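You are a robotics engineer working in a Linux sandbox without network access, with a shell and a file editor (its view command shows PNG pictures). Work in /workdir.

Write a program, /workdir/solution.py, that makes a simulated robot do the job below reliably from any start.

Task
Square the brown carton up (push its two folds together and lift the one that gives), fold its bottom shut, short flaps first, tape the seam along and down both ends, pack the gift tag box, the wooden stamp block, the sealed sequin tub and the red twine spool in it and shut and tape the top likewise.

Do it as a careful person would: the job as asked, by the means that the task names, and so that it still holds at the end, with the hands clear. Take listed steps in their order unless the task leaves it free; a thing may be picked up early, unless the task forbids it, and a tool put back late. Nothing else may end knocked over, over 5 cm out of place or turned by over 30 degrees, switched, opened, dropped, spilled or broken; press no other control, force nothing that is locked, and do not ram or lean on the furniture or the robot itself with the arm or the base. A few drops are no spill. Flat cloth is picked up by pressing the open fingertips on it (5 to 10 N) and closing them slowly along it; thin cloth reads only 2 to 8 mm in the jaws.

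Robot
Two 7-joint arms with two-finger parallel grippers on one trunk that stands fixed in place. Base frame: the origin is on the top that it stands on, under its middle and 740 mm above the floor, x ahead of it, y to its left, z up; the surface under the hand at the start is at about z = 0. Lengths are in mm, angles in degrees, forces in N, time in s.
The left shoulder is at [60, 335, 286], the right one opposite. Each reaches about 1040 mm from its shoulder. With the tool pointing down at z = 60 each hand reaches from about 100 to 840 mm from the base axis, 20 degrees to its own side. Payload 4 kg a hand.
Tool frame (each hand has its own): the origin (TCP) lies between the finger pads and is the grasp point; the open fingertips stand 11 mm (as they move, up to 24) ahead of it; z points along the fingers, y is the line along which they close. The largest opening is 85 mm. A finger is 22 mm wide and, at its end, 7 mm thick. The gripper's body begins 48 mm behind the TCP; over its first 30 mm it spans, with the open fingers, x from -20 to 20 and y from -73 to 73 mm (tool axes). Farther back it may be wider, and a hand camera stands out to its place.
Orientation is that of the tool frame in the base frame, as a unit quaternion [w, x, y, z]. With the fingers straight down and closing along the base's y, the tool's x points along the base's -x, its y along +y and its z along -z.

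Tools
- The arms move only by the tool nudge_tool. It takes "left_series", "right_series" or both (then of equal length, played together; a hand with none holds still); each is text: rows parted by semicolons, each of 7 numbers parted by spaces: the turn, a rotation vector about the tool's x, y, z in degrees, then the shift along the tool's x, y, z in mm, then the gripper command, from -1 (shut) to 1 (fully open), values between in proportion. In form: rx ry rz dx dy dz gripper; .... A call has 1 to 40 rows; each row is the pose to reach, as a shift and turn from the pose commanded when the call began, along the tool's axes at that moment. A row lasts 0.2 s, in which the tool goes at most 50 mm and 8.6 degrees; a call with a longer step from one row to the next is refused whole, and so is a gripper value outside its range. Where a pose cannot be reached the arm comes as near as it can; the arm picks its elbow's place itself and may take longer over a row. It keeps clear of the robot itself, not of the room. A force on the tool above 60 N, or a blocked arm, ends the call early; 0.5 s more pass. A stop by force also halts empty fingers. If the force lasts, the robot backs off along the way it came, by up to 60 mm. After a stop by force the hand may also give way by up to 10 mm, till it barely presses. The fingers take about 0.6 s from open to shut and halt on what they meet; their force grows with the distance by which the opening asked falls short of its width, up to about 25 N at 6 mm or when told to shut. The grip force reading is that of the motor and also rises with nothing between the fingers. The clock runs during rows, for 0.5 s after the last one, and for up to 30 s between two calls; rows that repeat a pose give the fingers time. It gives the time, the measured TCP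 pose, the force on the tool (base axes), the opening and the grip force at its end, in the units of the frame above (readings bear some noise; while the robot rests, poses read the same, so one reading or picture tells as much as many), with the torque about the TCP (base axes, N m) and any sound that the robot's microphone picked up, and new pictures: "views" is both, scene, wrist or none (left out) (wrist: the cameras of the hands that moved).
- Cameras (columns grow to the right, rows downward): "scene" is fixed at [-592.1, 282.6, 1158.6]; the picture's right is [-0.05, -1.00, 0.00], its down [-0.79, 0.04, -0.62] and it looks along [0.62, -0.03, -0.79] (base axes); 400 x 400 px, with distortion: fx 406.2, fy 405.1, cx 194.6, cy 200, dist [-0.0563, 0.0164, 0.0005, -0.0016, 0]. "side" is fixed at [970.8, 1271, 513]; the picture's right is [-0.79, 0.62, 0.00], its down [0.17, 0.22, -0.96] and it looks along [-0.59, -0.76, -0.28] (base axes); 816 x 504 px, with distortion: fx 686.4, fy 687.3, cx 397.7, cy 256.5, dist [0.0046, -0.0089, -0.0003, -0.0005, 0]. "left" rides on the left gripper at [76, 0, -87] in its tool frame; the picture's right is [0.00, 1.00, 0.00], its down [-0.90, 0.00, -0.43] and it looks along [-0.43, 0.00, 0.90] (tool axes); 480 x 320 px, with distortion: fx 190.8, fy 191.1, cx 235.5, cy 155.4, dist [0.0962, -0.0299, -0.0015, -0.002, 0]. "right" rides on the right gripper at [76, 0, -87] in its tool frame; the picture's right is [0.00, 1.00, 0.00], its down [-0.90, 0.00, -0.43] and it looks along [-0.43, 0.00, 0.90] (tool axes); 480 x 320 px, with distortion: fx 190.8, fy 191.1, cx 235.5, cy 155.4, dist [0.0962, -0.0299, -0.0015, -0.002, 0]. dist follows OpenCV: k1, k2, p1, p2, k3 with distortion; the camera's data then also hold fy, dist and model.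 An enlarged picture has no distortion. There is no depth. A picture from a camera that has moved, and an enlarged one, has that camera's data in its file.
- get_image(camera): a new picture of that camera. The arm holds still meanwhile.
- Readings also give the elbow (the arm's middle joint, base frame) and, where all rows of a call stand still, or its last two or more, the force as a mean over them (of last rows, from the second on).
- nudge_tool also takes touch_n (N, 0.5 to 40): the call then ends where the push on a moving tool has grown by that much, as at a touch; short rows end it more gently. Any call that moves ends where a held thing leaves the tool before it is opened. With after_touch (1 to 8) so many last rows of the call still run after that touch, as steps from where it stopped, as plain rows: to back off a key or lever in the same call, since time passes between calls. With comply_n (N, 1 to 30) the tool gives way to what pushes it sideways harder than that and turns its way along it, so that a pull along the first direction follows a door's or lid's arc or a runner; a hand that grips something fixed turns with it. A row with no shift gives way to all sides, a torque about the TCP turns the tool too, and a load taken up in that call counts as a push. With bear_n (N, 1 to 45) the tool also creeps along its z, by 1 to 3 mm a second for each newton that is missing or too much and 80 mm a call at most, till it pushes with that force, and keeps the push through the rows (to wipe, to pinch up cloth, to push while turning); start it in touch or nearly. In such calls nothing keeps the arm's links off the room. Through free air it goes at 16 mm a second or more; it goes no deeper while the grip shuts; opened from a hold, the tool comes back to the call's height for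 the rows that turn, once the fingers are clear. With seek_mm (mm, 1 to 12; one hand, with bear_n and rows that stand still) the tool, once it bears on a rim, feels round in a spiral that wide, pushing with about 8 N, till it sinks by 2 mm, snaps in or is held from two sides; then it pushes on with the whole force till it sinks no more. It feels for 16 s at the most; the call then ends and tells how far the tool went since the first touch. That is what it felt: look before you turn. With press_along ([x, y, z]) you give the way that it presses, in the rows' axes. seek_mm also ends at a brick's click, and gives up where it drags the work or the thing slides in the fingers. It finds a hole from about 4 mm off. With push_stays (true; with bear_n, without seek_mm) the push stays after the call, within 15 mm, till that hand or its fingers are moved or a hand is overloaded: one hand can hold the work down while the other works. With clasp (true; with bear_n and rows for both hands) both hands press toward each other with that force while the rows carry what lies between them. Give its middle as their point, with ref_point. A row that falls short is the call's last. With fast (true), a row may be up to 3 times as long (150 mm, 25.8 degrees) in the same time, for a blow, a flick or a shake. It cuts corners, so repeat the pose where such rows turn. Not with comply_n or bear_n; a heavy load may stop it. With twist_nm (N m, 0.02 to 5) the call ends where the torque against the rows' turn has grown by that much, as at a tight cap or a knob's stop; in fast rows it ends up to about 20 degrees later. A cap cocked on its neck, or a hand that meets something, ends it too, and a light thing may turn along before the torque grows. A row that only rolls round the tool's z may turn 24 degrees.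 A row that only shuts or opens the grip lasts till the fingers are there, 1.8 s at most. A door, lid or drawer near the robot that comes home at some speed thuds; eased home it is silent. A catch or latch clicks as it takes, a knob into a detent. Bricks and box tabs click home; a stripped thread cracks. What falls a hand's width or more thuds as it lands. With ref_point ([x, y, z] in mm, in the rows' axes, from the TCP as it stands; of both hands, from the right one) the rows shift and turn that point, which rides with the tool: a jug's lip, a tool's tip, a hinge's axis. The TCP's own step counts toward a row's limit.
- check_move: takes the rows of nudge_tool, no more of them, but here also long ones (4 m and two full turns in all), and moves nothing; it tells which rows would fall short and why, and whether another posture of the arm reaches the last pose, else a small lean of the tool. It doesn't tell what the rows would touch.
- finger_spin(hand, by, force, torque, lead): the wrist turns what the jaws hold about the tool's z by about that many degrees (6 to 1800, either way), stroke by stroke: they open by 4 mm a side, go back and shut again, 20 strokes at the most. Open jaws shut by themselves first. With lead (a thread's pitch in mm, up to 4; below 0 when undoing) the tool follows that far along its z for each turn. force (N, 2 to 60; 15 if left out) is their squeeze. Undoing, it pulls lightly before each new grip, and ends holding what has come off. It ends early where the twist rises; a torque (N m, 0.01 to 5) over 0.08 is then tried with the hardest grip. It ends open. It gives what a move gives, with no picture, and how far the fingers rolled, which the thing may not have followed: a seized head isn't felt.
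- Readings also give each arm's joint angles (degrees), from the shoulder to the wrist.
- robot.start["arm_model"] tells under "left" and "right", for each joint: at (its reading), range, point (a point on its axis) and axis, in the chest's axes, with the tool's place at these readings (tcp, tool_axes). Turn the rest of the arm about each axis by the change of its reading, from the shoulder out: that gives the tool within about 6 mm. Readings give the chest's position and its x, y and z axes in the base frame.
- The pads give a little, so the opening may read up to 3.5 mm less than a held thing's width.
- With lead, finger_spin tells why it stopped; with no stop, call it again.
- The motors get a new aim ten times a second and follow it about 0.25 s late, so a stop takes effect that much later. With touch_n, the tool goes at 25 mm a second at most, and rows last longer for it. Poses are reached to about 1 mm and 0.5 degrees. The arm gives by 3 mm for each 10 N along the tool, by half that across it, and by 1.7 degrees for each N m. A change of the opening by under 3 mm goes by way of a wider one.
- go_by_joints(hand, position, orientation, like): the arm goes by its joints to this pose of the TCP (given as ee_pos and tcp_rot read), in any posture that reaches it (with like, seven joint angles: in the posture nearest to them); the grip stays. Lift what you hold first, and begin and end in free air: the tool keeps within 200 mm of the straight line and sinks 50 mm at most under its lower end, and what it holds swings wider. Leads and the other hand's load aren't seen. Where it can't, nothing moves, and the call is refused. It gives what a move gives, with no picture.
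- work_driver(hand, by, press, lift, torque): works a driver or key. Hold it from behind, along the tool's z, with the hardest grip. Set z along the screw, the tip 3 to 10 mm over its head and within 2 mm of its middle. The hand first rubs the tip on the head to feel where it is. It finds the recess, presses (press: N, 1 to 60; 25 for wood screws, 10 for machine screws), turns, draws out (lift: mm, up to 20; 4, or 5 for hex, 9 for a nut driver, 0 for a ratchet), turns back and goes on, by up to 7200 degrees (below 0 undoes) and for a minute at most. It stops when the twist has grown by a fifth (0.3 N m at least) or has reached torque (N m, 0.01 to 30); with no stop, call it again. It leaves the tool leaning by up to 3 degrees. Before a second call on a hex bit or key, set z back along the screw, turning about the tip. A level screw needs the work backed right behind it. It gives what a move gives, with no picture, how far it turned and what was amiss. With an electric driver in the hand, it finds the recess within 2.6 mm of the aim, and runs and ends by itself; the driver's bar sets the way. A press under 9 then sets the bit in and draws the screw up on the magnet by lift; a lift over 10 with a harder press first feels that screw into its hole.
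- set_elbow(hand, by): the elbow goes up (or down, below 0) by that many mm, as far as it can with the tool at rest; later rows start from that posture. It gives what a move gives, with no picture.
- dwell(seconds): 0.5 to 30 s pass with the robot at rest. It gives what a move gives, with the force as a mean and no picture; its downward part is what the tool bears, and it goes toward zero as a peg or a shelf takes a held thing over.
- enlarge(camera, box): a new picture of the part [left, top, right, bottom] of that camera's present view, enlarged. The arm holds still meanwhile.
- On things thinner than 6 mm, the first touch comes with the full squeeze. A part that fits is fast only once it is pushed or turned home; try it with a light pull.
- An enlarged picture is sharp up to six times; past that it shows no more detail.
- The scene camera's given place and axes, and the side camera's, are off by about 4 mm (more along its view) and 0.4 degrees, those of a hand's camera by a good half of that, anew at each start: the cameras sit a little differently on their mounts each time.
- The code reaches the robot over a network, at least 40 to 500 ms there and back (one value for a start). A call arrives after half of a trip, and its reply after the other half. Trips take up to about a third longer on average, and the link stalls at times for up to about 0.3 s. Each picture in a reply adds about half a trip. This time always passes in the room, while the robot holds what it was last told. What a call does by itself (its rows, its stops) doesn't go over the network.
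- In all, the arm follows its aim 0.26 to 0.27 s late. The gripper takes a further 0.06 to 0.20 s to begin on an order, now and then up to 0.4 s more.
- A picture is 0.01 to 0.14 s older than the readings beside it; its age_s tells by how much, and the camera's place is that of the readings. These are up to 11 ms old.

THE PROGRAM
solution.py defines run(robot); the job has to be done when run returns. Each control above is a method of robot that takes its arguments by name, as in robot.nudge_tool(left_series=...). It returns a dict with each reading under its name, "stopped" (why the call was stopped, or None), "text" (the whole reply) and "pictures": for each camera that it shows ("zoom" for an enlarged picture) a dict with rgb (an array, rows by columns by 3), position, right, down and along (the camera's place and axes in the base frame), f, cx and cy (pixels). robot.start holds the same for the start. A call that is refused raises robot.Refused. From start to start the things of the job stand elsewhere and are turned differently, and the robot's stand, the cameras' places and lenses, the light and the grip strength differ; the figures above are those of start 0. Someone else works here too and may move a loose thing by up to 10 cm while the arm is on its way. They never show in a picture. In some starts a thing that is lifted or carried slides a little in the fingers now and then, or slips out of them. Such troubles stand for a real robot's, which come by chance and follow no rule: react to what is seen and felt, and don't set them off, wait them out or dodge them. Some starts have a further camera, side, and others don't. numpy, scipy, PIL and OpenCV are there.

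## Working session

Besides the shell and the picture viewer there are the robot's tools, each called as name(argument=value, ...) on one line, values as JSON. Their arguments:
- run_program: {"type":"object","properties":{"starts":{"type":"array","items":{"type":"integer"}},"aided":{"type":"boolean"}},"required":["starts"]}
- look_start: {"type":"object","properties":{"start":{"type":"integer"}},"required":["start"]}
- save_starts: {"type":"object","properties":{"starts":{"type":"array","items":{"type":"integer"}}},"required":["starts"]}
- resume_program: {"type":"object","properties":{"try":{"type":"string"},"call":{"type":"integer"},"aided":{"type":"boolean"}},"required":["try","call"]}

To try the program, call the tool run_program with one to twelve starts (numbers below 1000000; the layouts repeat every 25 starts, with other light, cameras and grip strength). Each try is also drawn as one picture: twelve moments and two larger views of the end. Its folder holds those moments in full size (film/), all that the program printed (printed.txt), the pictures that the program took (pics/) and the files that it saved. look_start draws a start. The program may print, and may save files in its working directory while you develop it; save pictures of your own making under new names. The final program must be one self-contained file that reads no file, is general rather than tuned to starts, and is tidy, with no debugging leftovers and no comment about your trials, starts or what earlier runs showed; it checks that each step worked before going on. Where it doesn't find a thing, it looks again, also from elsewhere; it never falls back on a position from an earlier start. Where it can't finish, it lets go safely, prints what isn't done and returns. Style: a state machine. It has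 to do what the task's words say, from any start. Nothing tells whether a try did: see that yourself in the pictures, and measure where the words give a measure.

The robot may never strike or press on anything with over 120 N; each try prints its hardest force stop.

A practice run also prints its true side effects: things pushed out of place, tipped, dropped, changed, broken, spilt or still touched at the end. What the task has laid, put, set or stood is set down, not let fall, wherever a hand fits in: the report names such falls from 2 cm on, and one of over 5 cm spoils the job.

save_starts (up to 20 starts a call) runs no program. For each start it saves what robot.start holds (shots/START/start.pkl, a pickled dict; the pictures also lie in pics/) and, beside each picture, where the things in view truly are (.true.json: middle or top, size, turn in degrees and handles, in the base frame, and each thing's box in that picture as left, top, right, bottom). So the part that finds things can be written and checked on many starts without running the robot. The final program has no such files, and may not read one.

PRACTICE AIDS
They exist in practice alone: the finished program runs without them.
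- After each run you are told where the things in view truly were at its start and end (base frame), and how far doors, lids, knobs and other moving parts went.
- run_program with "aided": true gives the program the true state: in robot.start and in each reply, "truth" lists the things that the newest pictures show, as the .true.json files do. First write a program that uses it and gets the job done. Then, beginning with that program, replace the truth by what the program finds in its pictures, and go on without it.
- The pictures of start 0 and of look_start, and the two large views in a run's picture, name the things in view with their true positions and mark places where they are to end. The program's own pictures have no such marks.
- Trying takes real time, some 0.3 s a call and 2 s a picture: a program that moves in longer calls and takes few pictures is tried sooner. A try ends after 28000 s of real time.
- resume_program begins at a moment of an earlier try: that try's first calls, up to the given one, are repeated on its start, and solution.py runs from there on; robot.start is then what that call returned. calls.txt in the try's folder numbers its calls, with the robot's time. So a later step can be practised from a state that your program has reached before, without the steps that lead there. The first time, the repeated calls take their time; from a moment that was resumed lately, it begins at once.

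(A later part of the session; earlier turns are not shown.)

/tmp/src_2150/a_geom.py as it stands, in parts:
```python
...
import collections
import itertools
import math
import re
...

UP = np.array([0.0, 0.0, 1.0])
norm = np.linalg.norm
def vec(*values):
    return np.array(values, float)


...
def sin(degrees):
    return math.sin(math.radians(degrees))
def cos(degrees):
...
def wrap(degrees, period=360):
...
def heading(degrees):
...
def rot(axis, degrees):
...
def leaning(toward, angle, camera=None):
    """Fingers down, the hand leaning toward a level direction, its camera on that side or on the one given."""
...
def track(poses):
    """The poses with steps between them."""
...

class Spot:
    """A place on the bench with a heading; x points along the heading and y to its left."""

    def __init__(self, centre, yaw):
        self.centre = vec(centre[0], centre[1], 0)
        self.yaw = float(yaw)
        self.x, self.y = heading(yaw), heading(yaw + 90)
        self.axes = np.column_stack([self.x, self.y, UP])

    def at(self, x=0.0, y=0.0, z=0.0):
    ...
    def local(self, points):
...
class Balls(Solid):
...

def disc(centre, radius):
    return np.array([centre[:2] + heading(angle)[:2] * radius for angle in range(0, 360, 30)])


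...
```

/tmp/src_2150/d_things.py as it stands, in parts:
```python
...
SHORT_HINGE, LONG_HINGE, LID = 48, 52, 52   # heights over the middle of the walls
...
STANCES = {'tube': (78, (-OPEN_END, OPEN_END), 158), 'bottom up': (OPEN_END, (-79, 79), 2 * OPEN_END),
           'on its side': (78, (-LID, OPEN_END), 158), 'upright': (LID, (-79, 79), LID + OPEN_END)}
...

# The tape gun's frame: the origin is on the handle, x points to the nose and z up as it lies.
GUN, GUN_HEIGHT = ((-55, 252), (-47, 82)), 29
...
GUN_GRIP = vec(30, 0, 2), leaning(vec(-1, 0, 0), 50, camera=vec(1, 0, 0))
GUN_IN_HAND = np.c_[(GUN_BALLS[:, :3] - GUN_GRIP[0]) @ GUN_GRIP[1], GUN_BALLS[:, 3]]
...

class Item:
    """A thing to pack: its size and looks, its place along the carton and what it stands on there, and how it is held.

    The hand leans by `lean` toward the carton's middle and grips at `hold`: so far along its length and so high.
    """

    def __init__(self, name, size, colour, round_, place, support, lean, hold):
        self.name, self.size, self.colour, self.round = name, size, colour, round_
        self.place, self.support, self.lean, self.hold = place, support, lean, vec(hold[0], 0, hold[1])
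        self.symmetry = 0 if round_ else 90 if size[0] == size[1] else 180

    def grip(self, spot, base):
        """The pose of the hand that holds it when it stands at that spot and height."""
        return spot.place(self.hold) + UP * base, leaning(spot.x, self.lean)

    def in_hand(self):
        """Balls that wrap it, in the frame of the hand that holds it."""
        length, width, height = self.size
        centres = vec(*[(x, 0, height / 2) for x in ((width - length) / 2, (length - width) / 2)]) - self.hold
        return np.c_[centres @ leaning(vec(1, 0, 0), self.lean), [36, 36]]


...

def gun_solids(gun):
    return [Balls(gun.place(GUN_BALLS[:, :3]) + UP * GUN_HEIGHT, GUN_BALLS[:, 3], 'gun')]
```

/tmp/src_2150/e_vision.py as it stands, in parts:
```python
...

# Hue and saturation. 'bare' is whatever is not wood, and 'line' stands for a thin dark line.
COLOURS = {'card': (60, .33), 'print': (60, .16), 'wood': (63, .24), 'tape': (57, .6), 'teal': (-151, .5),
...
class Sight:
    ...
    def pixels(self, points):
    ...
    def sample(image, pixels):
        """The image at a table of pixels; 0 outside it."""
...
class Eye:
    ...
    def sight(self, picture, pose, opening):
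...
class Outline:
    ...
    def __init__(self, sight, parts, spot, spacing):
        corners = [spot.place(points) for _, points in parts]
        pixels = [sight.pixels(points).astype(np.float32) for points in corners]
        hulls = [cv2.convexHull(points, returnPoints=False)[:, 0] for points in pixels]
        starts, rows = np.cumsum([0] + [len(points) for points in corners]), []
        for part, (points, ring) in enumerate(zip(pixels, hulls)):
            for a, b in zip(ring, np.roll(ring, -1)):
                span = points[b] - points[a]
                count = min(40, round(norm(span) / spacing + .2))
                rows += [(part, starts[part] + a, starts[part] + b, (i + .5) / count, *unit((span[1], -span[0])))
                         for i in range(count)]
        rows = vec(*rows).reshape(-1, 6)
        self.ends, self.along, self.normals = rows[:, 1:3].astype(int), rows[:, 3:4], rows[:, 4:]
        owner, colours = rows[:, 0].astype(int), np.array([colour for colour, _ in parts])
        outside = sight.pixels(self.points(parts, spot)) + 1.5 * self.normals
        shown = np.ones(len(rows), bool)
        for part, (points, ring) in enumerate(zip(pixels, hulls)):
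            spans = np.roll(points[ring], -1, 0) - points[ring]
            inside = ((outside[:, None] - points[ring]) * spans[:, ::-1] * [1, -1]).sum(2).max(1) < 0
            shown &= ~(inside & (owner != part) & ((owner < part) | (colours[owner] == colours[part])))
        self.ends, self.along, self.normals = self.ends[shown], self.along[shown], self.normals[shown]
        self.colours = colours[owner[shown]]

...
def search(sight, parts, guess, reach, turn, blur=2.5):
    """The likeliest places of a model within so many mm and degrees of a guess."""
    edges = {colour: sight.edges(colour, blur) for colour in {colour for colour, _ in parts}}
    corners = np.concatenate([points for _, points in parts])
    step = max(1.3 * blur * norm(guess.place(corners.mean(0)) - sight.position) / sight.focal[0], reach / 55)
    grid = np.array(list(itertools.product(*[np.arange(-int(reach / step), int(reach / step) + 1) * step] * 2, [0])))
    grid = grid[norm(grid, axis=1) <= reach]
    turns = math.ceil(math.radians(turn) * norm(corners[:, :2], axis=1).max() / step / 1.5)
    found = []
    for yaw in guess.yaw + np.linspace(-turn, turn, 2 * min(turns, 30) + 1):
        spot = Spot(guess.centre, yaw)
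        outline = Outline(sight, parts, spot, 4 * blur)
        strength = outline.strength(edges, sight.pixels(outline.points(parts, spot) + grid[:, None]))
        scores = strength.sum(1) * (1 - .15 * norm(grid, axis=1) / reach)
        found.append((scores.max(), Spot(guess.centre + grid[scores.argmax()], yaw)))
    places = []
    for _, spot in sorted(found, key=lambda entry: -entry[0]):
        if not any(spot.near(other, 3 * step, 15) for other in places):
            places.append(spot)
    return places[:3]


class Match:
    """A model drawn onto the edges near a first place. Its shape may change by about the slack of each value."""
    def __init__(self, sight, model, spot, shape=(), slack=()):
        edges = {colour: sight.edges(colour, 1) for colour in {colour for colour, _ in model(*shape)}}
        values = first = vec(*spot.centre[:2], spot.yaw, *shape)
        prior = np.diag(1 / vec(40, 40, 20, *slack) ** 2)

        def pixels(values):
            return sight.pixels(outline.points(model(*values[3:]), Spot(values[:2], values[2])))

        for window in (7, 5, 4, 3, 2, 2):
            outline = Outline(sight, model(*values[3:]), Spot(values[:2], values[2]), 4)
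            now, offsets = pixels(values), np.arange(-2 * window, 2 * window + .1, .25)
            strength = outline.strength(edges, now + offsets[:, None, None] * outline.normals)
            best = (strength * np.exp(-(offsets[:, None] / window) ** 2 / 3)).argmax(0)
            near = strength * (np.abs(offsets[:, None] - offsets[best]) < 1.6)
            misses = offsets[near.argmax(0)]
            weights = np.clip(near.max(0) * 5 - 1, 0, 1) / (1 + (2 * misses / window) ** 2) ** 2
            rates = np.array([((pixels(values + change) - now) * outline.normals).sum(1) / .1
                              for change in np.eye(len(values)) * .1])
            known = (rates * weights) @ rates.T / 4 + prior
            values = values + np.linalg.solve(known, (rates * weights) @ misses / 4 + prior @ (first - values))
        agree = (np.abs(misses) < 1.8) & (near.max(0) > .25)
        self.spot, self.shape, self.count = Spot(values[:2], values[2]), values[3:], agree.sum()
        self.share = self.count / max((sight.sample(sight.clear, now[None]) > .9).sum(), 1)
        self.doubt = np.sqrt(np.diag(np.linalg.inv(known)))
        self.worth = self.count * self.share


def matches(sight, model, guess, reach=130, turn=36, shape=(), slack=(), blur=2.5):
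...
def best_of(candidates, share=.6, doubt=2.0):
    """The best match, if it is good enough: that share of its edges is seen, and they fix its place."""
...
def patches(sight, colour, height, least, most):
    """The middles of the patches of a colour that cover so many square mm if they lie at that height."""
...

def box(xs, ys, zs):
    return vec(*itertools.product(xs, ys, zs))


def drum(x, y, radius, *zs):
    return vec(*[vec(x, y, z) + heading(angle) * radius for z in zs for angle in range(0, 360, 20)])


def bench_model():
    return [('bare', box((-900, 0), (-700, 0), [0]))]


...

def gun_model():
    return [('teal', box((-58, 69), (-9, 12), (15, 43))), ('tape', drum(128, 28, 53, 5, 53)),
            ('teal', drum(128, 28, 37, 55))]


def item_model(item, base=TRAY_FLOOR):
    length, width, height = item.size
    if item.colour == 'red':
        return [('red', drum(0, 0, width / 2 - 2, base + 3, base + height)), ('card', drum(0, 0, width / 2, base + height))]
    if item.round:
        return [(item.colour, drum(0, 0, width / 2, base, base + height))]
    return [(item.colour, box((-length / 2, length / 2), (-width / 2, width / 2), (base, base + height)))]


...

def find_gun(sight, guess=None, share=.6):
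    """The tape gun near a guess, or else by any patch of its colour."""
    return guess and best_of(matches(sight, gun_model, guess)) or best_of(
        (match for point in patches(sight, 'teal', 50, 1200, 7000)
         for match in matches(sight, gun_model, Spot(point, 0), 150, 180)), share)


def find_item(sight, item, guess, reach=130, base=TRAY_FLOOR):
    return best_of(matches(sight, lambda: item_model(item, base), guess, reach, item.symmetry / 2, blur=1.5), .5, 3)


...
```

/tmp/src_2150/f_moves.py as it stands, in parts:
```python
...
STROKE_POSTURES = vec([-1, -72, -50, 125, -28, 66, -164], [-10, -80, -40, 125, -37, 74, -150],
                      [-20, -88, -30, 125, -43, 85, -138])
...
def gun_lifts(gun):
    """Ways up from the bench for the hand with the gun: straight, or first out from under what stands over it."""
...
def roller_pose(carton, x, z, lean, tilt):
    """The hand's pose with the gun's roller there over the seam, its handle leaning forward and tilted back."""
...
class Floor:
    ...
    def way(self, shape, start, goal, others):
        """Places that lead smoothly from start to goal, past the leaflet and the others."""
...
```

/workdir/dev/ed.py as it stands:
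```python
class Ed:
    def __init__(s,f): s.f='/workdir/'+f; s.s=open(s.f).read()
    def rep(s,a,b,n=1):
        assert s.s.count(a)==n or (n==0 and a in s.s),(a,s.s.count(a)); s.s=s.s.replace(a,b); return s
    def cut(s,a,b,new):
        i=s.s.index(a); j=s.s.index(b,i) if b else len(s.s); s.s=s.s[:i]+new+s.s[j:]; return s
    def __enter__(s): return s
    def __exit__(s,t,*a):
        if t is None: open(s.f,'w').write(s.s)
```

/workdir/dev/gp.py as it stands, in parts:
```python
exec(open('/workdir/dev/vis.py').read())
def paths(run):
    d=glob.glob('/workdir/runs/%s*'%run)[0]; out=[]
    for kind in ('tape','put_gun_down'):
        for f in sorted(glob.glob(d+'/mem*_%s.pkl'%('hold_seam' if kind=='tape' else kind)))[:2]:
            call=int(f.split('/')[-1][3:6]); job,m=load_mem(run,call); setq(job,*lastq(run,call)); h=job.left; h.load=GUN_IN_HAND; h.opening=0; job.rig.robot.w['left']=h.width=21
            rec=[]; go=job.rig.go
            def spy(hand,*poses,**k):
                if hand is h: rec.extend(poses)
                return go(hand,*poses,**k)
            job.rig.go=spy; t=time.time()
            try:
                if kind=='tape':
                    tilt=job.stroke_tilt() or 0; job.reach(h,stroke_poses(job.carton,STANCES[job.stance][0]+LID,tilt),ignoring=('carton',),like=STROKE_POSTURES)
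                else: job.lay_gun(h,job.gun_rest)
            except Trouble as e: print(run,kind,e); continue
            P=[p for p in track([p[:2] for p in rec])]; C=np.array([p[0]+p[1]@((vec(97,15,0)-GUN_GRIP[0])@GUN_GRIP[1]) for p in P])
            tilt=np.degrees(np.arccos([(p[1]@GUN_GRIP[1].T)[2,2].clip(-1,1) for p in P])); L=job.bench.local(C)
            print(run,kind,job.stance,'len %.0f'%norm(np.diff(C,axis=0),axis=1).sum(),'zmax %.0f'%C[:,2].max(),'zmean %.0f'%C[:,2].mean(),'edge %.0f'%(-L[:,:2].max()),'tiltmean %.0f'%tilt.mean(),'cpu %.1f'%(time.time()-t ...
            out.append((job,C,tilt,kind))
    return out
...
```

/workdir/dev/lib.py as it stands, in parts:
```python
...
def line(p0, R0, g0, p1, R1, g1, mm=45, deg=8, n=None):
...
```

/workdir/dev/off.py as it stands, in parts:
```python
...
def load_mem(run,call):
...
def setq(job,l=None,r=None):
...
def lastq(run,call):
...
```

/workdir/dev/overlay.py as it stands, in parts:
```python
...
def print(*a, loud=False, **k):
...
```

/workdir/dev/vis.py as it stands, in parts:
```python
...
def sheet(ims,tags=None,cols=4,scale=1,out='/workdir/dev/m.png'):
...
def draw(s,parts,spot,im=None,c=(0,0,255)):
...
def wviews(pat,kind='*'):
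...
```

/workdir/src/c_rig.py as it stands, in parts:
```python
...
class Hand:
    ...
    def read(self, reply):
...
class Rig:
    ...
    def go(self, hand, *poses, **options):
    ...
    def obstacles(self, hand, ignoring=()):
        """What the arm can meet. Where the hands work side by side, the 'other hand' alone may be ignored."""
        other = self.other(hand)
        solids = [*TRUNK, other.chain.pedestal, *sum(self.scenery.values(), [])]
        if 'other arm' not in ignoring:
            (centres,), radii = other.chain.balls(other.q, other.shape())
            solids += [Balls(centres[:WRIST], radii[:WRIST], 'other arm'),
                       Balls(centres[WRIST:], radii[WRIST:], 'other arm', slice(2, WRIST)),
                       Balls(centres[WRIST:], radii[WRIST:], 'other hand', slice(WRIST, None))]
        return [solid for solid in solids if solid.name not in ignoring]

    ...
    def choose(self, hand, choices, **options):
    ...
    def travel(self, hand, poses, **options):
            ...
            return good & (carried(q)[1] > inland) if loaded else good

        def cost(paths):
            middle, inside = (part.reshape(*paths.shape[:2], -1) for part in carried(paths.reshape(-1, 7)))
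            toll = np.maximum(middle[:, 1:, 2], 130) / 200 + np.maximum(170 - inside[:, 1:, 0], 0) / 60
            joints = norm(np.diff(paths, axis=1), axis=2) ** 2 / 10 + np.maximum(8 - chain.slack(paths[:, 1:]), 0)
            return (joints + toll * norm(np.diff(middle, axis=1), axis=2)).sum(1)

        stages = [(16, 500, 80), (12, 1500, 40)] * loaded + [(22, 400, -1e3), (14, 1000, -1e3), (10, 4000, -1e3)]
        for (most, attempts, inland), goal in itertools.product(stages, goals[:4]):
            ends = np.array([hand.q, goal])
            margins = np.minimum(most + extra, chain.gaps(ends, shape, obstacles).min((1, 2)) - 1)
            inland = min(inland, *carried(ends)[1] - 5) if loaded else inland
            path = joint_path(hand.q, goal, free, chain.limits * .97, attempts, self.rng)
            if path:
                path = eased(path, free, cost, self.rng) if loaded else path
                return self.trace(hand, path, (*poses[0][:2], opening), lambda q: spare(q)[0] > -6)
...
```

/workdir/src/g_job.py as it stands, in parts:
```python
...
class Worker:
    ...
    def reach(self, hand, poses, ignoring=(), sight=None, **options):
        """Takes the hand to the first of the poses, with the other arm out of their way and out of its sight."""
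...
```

View /workdir/dev/m.png

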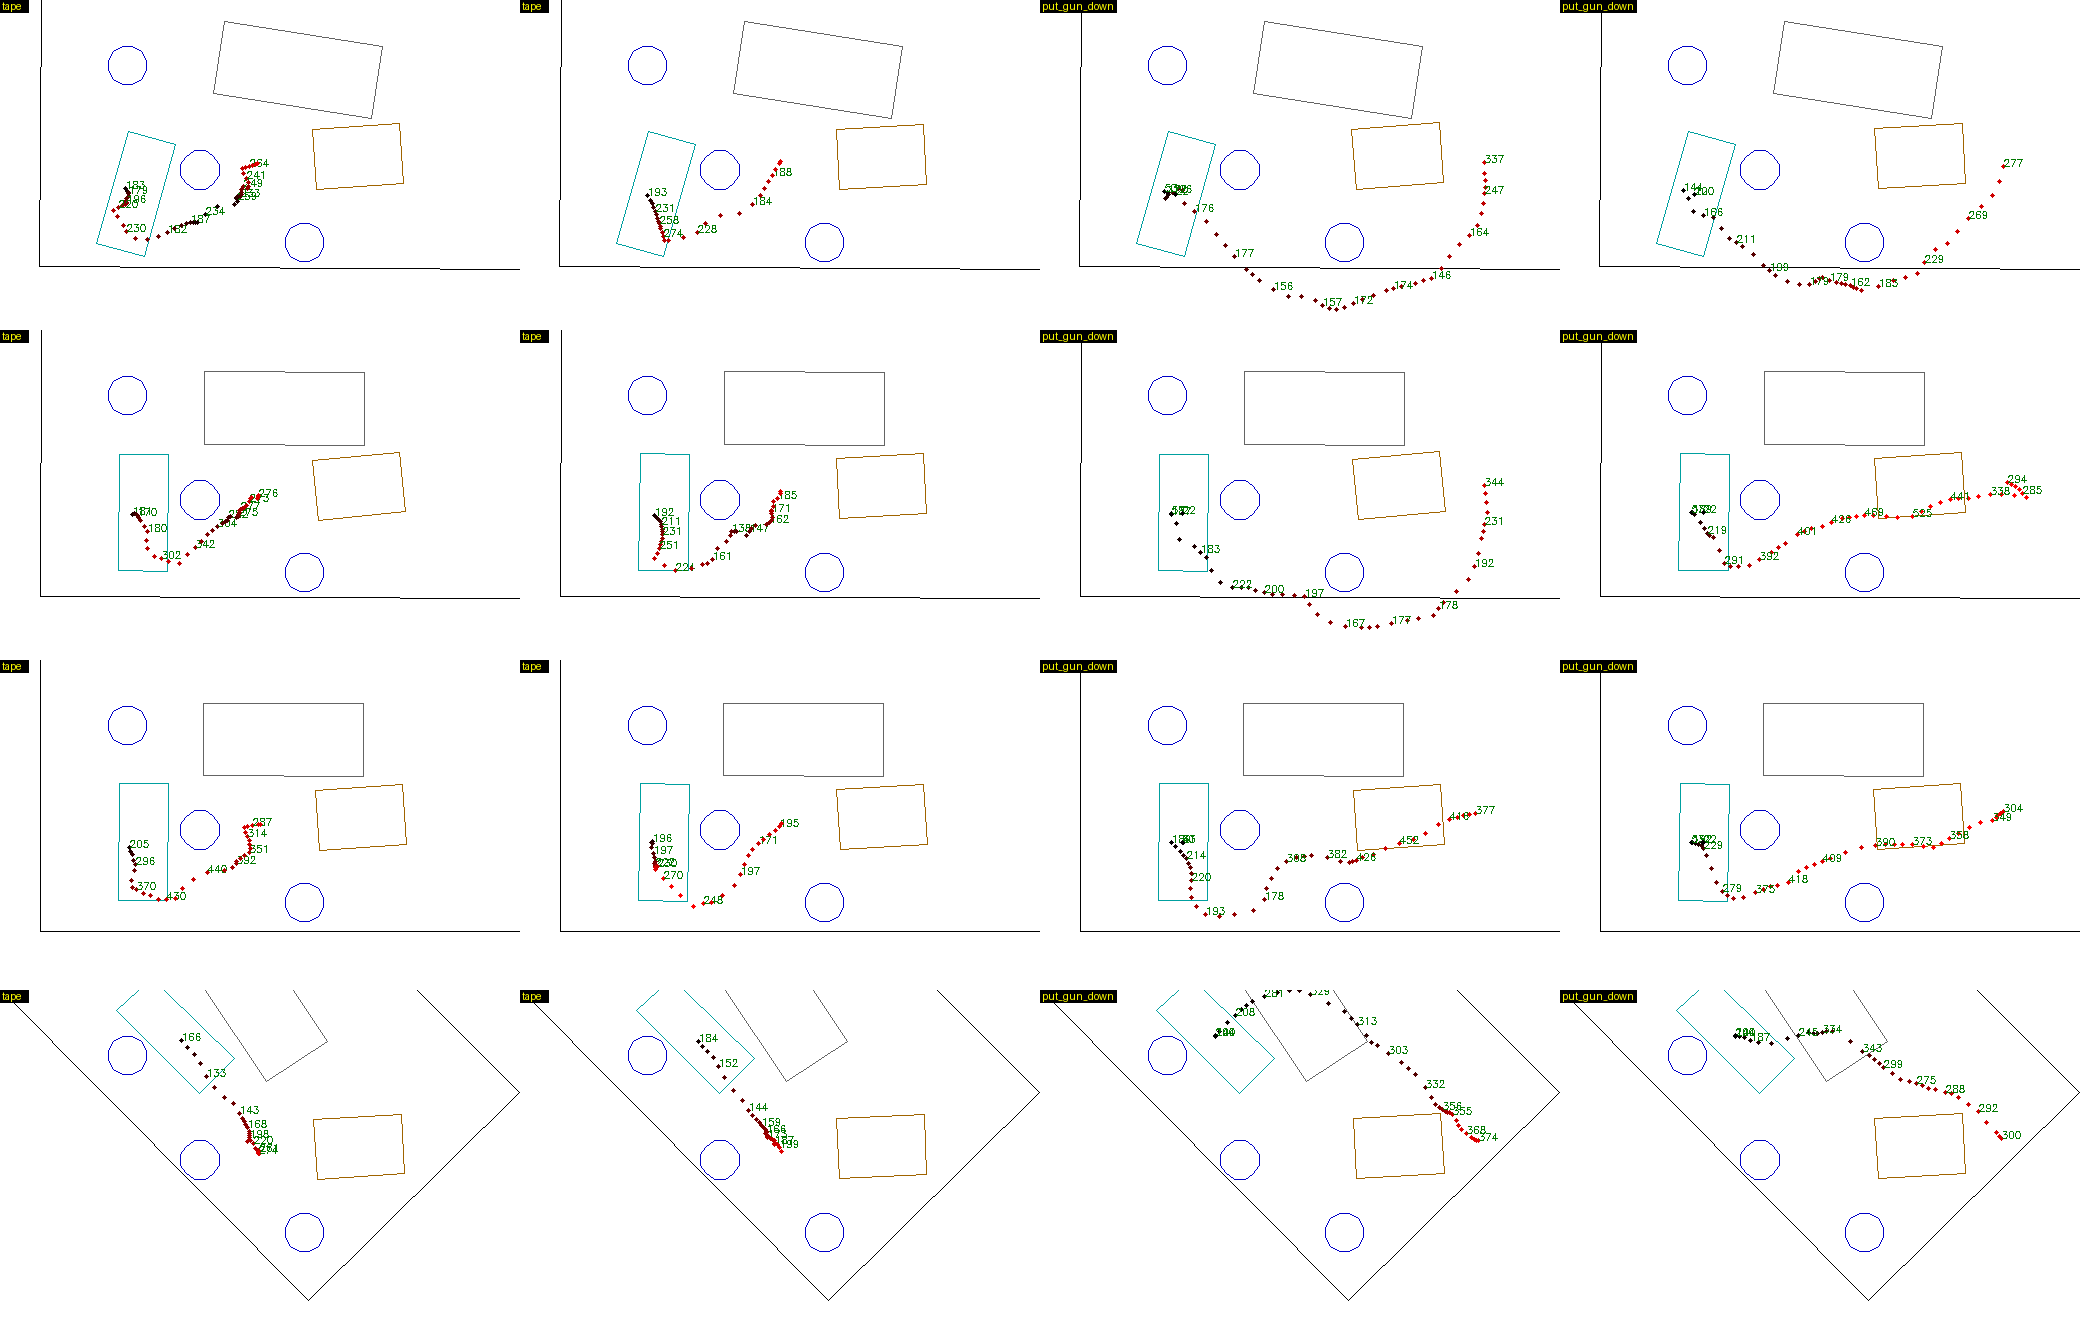

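```bash
cd /workdir && cat > dev/t.py <<'EOF'
exec(open('/workdir/dev/ed.py').read())
with Ed('src/c_rig.py') as e:
    e.rep("[(16, 500, 80), (12, 1500, 40)] * loaded", "[(16, 700, 60), (12, 2000, 30)] * loaded")
EOF
python3 dev/t.py; cat > dev/t2.py <<'EOF'
exec(open('/workdir/dev/vis.py').read())
for run in sys.argv[1:]:
    d=glob.glob('/workdir/runs/%s*'%run)[0]
    for f,g in zip(sorted(glob.glob(d+'/mem*_put_gun_down.pkl'))[:2],sorted(glob.glob(d+'/mem*_hold_seam.pkl'))):
        call=int(f.split('/')[-1][3:6]); lift=lastq(run,int(g.split('/')[-1][3:6]))[0]; job,m=load_mem(run,call); setq(job,*lastq(run,call)); h=job.left; h.load=GUN_IN_HAND; h.opening=0; job.rig.robot.w['left']=h.width=21
        rec=[]; go=job.rig.go
        def spy(hand,*poses,**k):
            if hand is h: rec.extend(poses)
            return go(hand,*poses,**k)
        job.rig.go=spy; q0=h.q; lid=STANCES[job.stance][0]+LID
        def rep(tag,t):
            P=[p for p in track([p[:2] for p in rec])]; C=np.array([p[0]+p[1]@((vec(97,15,0)-GUN_GRIP[0])@GUN_GRIP[1]) for p in P]); L=job.bench.local(C); rec.clear()
            print(run,tag,job.stance,'len %.0f'%norm(np.diff(C,axis=0),axis=1).sum(),'zmax %.0f'%C[:,2].max(),'zmean %.0f'%C[:,2].mean(),'edge %.0f'%(-L[:,:2].max()),'cpu %.1f'%(time.time()-t),h.q.round(),job.rig.robot.calls)
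        try:
            t=time.time(); job.reach(h,[roller_pose(job.carton,-150,lid+70,-15,job.tilt)],like=STROKE_POSTURES); rep('leg1',t)
            t=time.time(); ways=[w[::-1] for w in gun_lifts(job.gun_rest)]; *down,grip=job.rig.choose(h,ways,enough=15,least=-30,ignoring=('other arm',)); job.reach(h,down); rep('leg2',t); print('   ',q0,lift)
        except Trouble as e: print(e)
EOF
time python3 dev/t2.py 071_start114 071_start119 071_start120
```

```text
071_start114 leg1 bottom up len 502 zmax 457 zmean 432 edge 238 cpu 1.0 [  10.  -52.  -24.  113.  -19.   73. -160.] 2
071_start114 leg2 bottom up len 628 zmax 358 zmean 277 edge 71 cpu 5.1 [ -2. -86. -74.  70. -43.  92. -71.] 4
    [ 112.  -52.  104.   57.   -1.  101. -142.] [ -2. -82. -82.  70. -36.  88. -75.]
071_start114 leg1 upright len 511 zmax 370 zmean 344 edge 223 cpu 1.4 [   4.  -59.  -26.  127.  -27.   65. -152.] 2
071_start114 leg2 upright len 619 zmax 289 zmean 232 edge 28 cpu 10.7 [ -2. -81. -83.  69. -35.  88. -76.] 4
    [ 109.  -58.  103.   66.    4.   92. -139.] [ -3. -85. -77.  69. -41.  91. -72.]
071_start119 leg1 bottom up len 488 zmax 451 zmean 428 edge 239 cpu 1.0 [  10.  -53.  -23.  114.  -20.   73. -157.] 2
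071_start119 leg2 bottom up len 679 zmax 348 zmean 212 edge 23 cpu 17.0 [   8.  -63. -104.   93.  -12.   56.  -79.] 3
    [ 113.  -53.  102.   56.    0.  101. -143.] [ 10. -76. -87.  93. -34.  64. -61.]
071_start119 leg1 upright len 502 zmax 372 zmean 347 edge 230 cpu 1.4 [   8.  -57.  -28.  127.  -24.   63. -157.] 3
071_start119 leg2 upright len 628 zmax 292 zmean 250 edge 71 cpu 4.5 [   8.  -64. -103.   93.  -14.   57.  -78.] 5
    [ 109.  -58.  103.   66.    4.   92. -139.] [ 10. -77. -86.  92. -34.  65. -62.]
071_start120 leg1 bottom up len 506 zmax 447 zmean 428 edge 228 cpu 1.3 [   8.  -53.  -24.  114.  -20.   73. -158.] 2
071_start120 leg2 bottom up len 589 zmax 353 zmean 267 edge 82 cpu 5.1 [  9. -84. -77.  93. -44.  71. -53.] 4
    [ 112.  -51.  106.   57.   -2.  101. -142.] [ 10. -76. -87.  92. -33.  64. -61.]
071_start120 leg1 upright len 500 zmax 372 zmean 342 edge 228 cpu 1.0 [  13.  -55.  -29.  127.  -20.   62. -162.] 2
071_start120 leg2 upright len 755 zmax 294 zmean 226 edge 67 cpu 4.9 [   8.  -64. -103.   92.  -14.   57.  -78.] 4
    [ 110.  -56.  106.   66.    2.   92. -137.] [  9. -76. -86.  92. -33.  65. -62.]
real	0m58.091s
user	0m57.201s
sys	0m0.644s
```

```bash
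cd /workdir && cat > dev/t.py <<'EOF'
exec(open('/workdir/dev/vis.py').read())
ims=[]
def rect(v,P0,R,z):
    s=v['s']; X,Y=np.meshgrid(np.arange(-80,280,.5),np.arange(100,-70,-.5)); P=P0+np.dstack([X,Y,X*0+z])@R.T
    im=np.clip(s.sample(s.rgb.astype(np.float32),s.pixels(P))*170,0,255).astype(np.uint8)
    for x in range(-50,280,50): im[:,int((x+80)*2)]//=2
    for y in range(-50,100,50): im[int((100-y)*2)]//=2
    return im
V={v['tag'][-3:]:v for v in wviews('071_start117')}
t=V['390']['truth']['teal tape gun']; R=rot(UP,t['yaw'])@rot((0,1,0),-4)@rot((1,0,0),180)
for k in ('390','560'): ims.append(rect(V[k],vec(*t['handles'][0]),R,-28))
t=V['364']['truth']['teal tape gun']
for z in (25,-28): ims.append(rect(V['364'],vec(*t['handles'][0]),rot(UP,t['yaw']),z))
sheet(ims,cols=2)
EOF
python3 dev/t.py
```

```text
(no output)
```

View /workdir/dev/m.png

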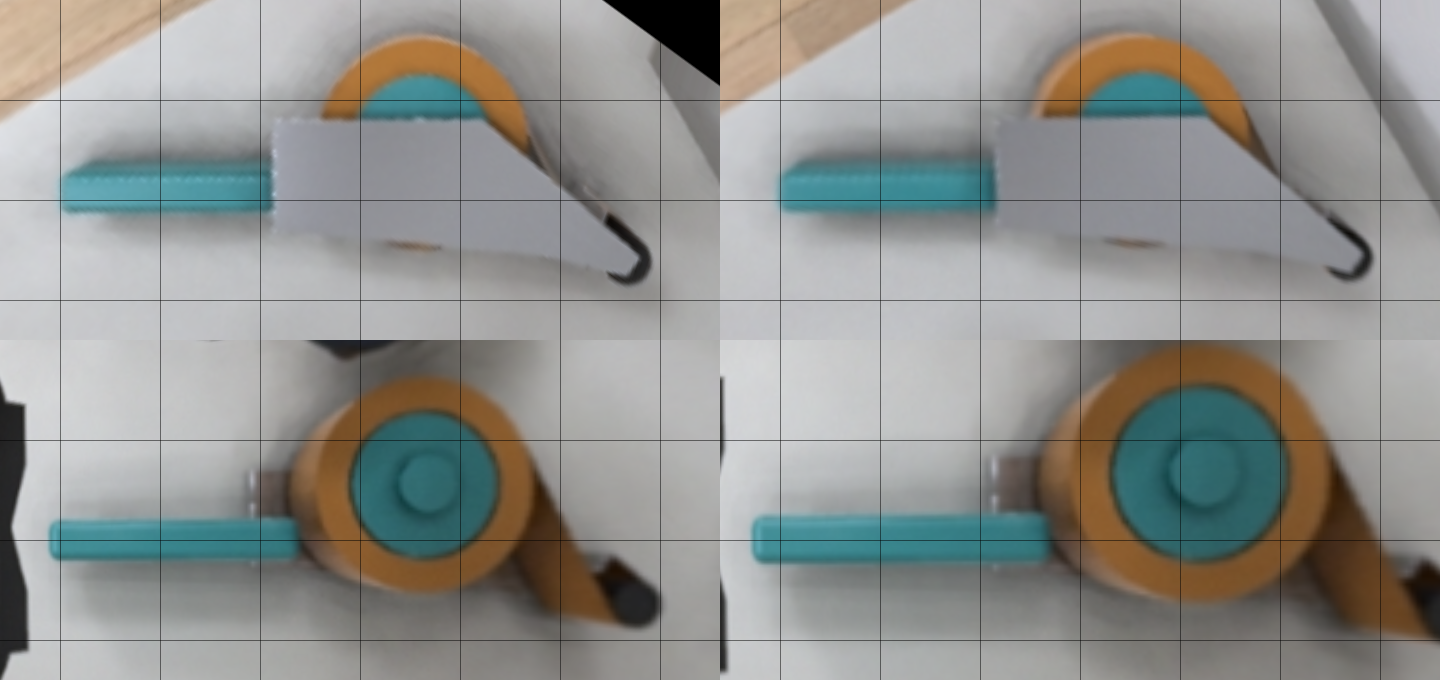

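```bash
cd /workdir && cat > dev/t.py <<'EOF'
exec(open('/workdir/dev/ed.py').read())
with Ed('src/a_geom.py') as e:
    e.rep('''def disc(centre, radius):''', '''def box(xs, ys, zs):
    return vec(*itertools.product(xs, ys, zs))


def drum(x, y, radius, *zs):
    return vec(*[vec(x, y, z) + heading(angle) * radius for z in zs for angle in range(0, 360, 20)])


def disc(centre, radius):''')
    e.rep("UP = np.array([0.0, 0.0, 1.0])", "X, Y, UP = np.eye(3)")
with Ed('src/d_things.py') as e:
    e.cut("# The tape gun's frame", "class Item:", '''# The tape gun's frame: the origin is in the handle, x points to the nose and z up when it lies flat.
GUN = (-55, 252), (-47, 82)
ROLLER, ROLLER_RADIUS = vec(238, -33, 0), 11
GUN_PARTS = {'handle': box((-58, 69), (-9, 12), (-14, 14)), 'roll': drum(128, 28, 53, -24, 24),
             'hub': drum(128, 28, 37, 26), 'under hub': drum(128, 28, 37, -26), 'knob': drum(128, 28, 12, 30),
             'roller': drum(*ROLLER[:2], ROLLER_RADIUS, -24, 24),
             'plate': np.c_[[54, 54, 158, 238, 231, 158], [-14, 40, 40, -28, -38, -25], [-29] * 6]}
GUN_BALLS = vec([-40, 0, 0, 20], [-10, 0, 0, 20], [190, -10, 0, 35], [235, -28, 0, 32],
                *[[133 + 26 * cos(angle), 27 + 26 * sin(angle), 0, 33] for angle in range(0, 360, 72)])
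HANDLE = 21
GUN_GRIP = vec(30, 0, 2), leaning(-X, 50, camera=X)
GUN_WEIGHT = 4.3
# How the gun lies: rolled about its handle, its nose raised, and so far off the bench. It can rest on four sides.
GUN_LIES = LIES_FLAT, _, _, _ = (0, 0, 0), (90, 7, 0), (180, 4, 0), (-90, 22, 0)
# For each of these, how it is to be set down so that it comes to rest one side nearer to flat.
GUN_TURNED = LIES_FLAT, (30, -6, 0), (-80, -15, 0), (-30, -6, 0)


def gun_frame(gun, lie):
    """The gun's origin and axes when it lies at that spot in that way."""
    rolled, raised, off = lie
    turn = rot(Y, -raised) @ rot(X, rolled)
    return gun.at(z=off - min((part @ turn[2]).min() for part in GUN_PARTS.values())), gun.axes @ turn


def gun_in_hand(hold):
    """Balls that wrap the gun, in the frame of a hand that has this pose on it."""
    return np.c_[(GUN_BALLS[:, :3] - hold[0]) @ hold[1], GUN_BALLS[:, 3]]


''')
    e.cut("def gun_solids(gun):", None, '''def gun_solids(gun, lie):
    origin, frame = gun_frame(gun, lie)
    centres, radii = origin + GUN_BALLS[:, :3] @ frame.T, GUN_BALLS[:, 3]
    return [Balls(centres[:2], radii[:2], 'handle'), Balls(centres[2:], radii[2:], 'gun')]


''')
with Ed('src/a_geom.py') as e:
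    e.rep('''class Spot:''', '''def placed(frame, pose):
    """The pose that is given in the frame."""
    return frame[0] + frame[1] @ pose[0], frame[1] @ pose[1]


def seen_from(frame, pose):
    """The pose as it is given in the frame."""
    return (pose[0] - frame[0]) @ frame[1], frame[1].T @ pose[1]


class Spot:''')
with Ed('src/e_vision.py') as e:
    e.cut("def box(xs", "def bench_model", "")
    e.rep("# Hue and saturation. 'bare' is whatever is not wood, and 'line' stands for a thin dark line.",
          "# Hue and saturation. 'bare' is whatever is not wood, and 'line' stands for a thin dark line. A part that has no\n# colour only hides what is behind it.")
    e.rep("        shown = np.ones(len(rows), bool)\n", "        shown = colours[owner] != ''\n")
    e.rep("for colour in {colour for colour, _ in parts}}", "for colour in {colour for colour, _ in parts if colour}}")
    e.rep("for colour in {colour for colour, _ in model(*shape)}}", "for colour in {colour for colour, _ in model(*shape) if colour}}")
    e.cut("def gun_model():", "def item_model", '''def gun_model(side, *lie):
    """The tape gun as it shows when it lies on that one of its sides."""
    colours = {'handle': 'teal', 'roll': 'tape', 'roller': 'tape', 'hub': 'teal', 'under hub': 'teal', 'plate': ''}
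    names = [('hub',), ('roller',), ('under hub', 'plate'), ('roller',)][side]
    origin, frame = gun_frame(Spot((0, 0), 0), lie or GUN_LIES[side])
    return [(colours[name], origin + GUN_PARTS[name] @ frame.T) for name in ('handle', 'roll', *names)]


''')
    e.cut("def find_gun(", "def find_item", '''def find_gun(sight, guess=None):
    """The tape gun lying flat near a guess, or else in any way by a patch of its colour. Its shape is how it lies."""
    def flat(guess, *more):
        return matches(sight, functools.partial(gun_model, 0), guess, *more)

    found = guess and best_of(flat(guess), .7)
    points = [] if found else patches(sight, 'teal', 45, 1200, 7000)
    candidates = [match for point in points for match in flat(Spot(point, 0), 150, 180)]
    found = found or best_of(candidates, .7)
    if not found:
        others = [match for point, (side, lie) in itertools.product(points, enumerate(GUN_LIES)) for match in
                  matches(sight, functools.partial(gun_model, side), Spot(point, 0), 50 if side else 150, 180, lie, (8, 8, 8))]
        for match in others:
            match.worth *= .85
        found = best_of(candidates + others, .5, 5)
    return found


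def find_hold(sight, hand, hold):
    """The hand's pose on the tape gun that it holds, which was about hold."""
    level = gun_frame(Spot((0, 0), 0), LIES_FLAT)
    hand, camera = placed(level, hold), seen_from(hand, (sight.position, sight.axes))
    sight.position, sight.axes = placed(hand, camera)

    def model(raised, lift):
        return [(colour, (part - level[0]) @ rot(Y, raised) + level[0] + UP * lift) for colour, part in gun_model(0)]

    found = best_of((Match(sight, model, Spot((0, 0), 0), (raised, -raised / 2), (5, 4)) for raised in (0, 6, -6, 12, -12)), .5, 4)
    if not found:
        return None
    raised, lift = found.shape
    return seen_from((found.spot.at(z=level[0][2] + lift), found.spot.axes @ rot(Y, -raised)), hand)


''')
with Ed('src/a_geom.py') as e:
    e.rep("import itertools\n", "import functools\nimport itertools\n")
EOF
python3 dev/t.py; cat > dev/t2.py <<'EOF'
exec(open('/workdir/dev/vis.py').read())
ims=[];tags=[]
for pat,lo in (('071_start117',380),('071_start122',570)):
    for v in wviews(pat,'seek_gun'):
        if int(v['tag'][-3:])<lo or int(v['tag'][-3:])>lo+70 or 'teal tape gun' not in v['truth']: continue
        t=time.time(); f=find_gun(v['s']); T=v['truth']['teal tape gun']
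        if f:
            lie=tuple(f.shape) or LIES_FLAT; o,R=gun_frame(f.spot,lie); print(v['tag'],'share %.2f n %d'%(f.share,f.count),vec(*lie),o-T['handles'][0],'%.1f'%wrap(f.spot.yaw-T['yaw']),f.doubt,'%.1fs'%(time.time()-t))
        else: print(v['tag'],None)
        ims.append(draw(v['s'],gun_model(round(lie[0]/90)%4,*lie),f.spot) if f else draw(v['s'],None,None)); tags.append(v['tag'])
sheet(ims[:20],tags,cols=4)
EOF
python3 dev/t2.py
```

```text
071s117:390 share 0.90 n 72 [177.8   6.1   2.7] [ 0.7 -4.1  2.1] -0.2 [1.2 1.3 0.6 1.7 2.2 4.5] 2.5s
071s117:399 share 0.85 n 73 [180.6   1.8   1.3] [-2.3 -2.7  7.1] -0.1 [1.8 1.5 0.9 2.7 3.8 4. ] 2.7s
071s117:404 share 0.86 n 62 [178.    3.3   1.1] [ 0.5 -4.2  2.5] 0.2 [1.5 1.5 0.8 2.1 2.6 6.3] 1.9s
071s117:406 share 0.84 n 62 [179.3   2.5   1.1] [0.3 0.6 4.6] -0.4 [1.  4.6 0.8 3.2 4.1 5.7] 2.6s
071s117:409 share 0.84 n 53 [177.7   3.4   1.1] [ 0.6 -3.5  2.1] 0.3 [1.9 1.8 0.9 2.5 2.8 6.8] 1.9s
071s117:418 None
071s117:423 share 0.85 n 74 [180.2   2.1   0.6] [-1.3 -5.8  5.4] -0.0 [1.3 1.6 0.8 2.2 2.9 4.2] 2.8s
071s117:432 share 0.87 n 78 [177.9   1.8   0.3] [-0.7 -4.2  4.8] -0.1 [1.1 1.2 0.6 1.8 2.5 4.8] 2.8s
071s117:434 None
071s117:436 share 0.86 n 60 [179.8   1.1   2.8] [-1.9 -1.8  9.5] 0.7 [2.2 2.2 1.2 3.  4.3 5.3] 2.1s
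071s117:441 None
071s117:444 None
071s117:447 None
071s122:575 share 0.79 n 95 [-90.6  21.3  -4.5] [-3.2  2.5 -3.1] 1.0 [1.6 1.9 0.5 2.  0.7 2.7] 3.3s
071s122:582 share 0.78 n 91 [-90.1  21.2  -5.5] [-3.5  2.3 -4.3] 0.8 [1.6 1.9 0.6 2.2 0.9 4.2] 2.8s
071s122:587 share 0.97 n 63 [-87.5  22.2  -1.2] [ 3.6 -1.2  1.3] 0.5 [4.4 3.1 0.7 1.6 1.  5.5] 2.0s
071s122:596 None
071s122:611 share 0.76 n 67 [-92.6  22.6   2.6] [-2.   4.1  5.5] 0.2 [2.9 2.4 0.9 2.8 2.  5.6] 2.4s
071s122:613 share 0.72 n 103 [-89.2  23.1  -1. ] [-1.6 -0.8  2.1] 0.7 [0.9 0.8 0.3 1.1 0.7 1.7] 4.5s
071s122:616 share 0.94 n 73 [-89.3  23.8   2.5] [ 8.2 -3.9  6. ] 1.0 [2.9 1.9 0.6 1.8 0.8 4.4] 2.0s
071s122:632 share 0.68 n 90 [-91.7  21.8  -0.2] [-0.   0.4  1.8] 0.7 [2.3 1.6 1.1 1.5 1.6 5. ] 2.6s
071s122:636 None
071s122:639 None
```

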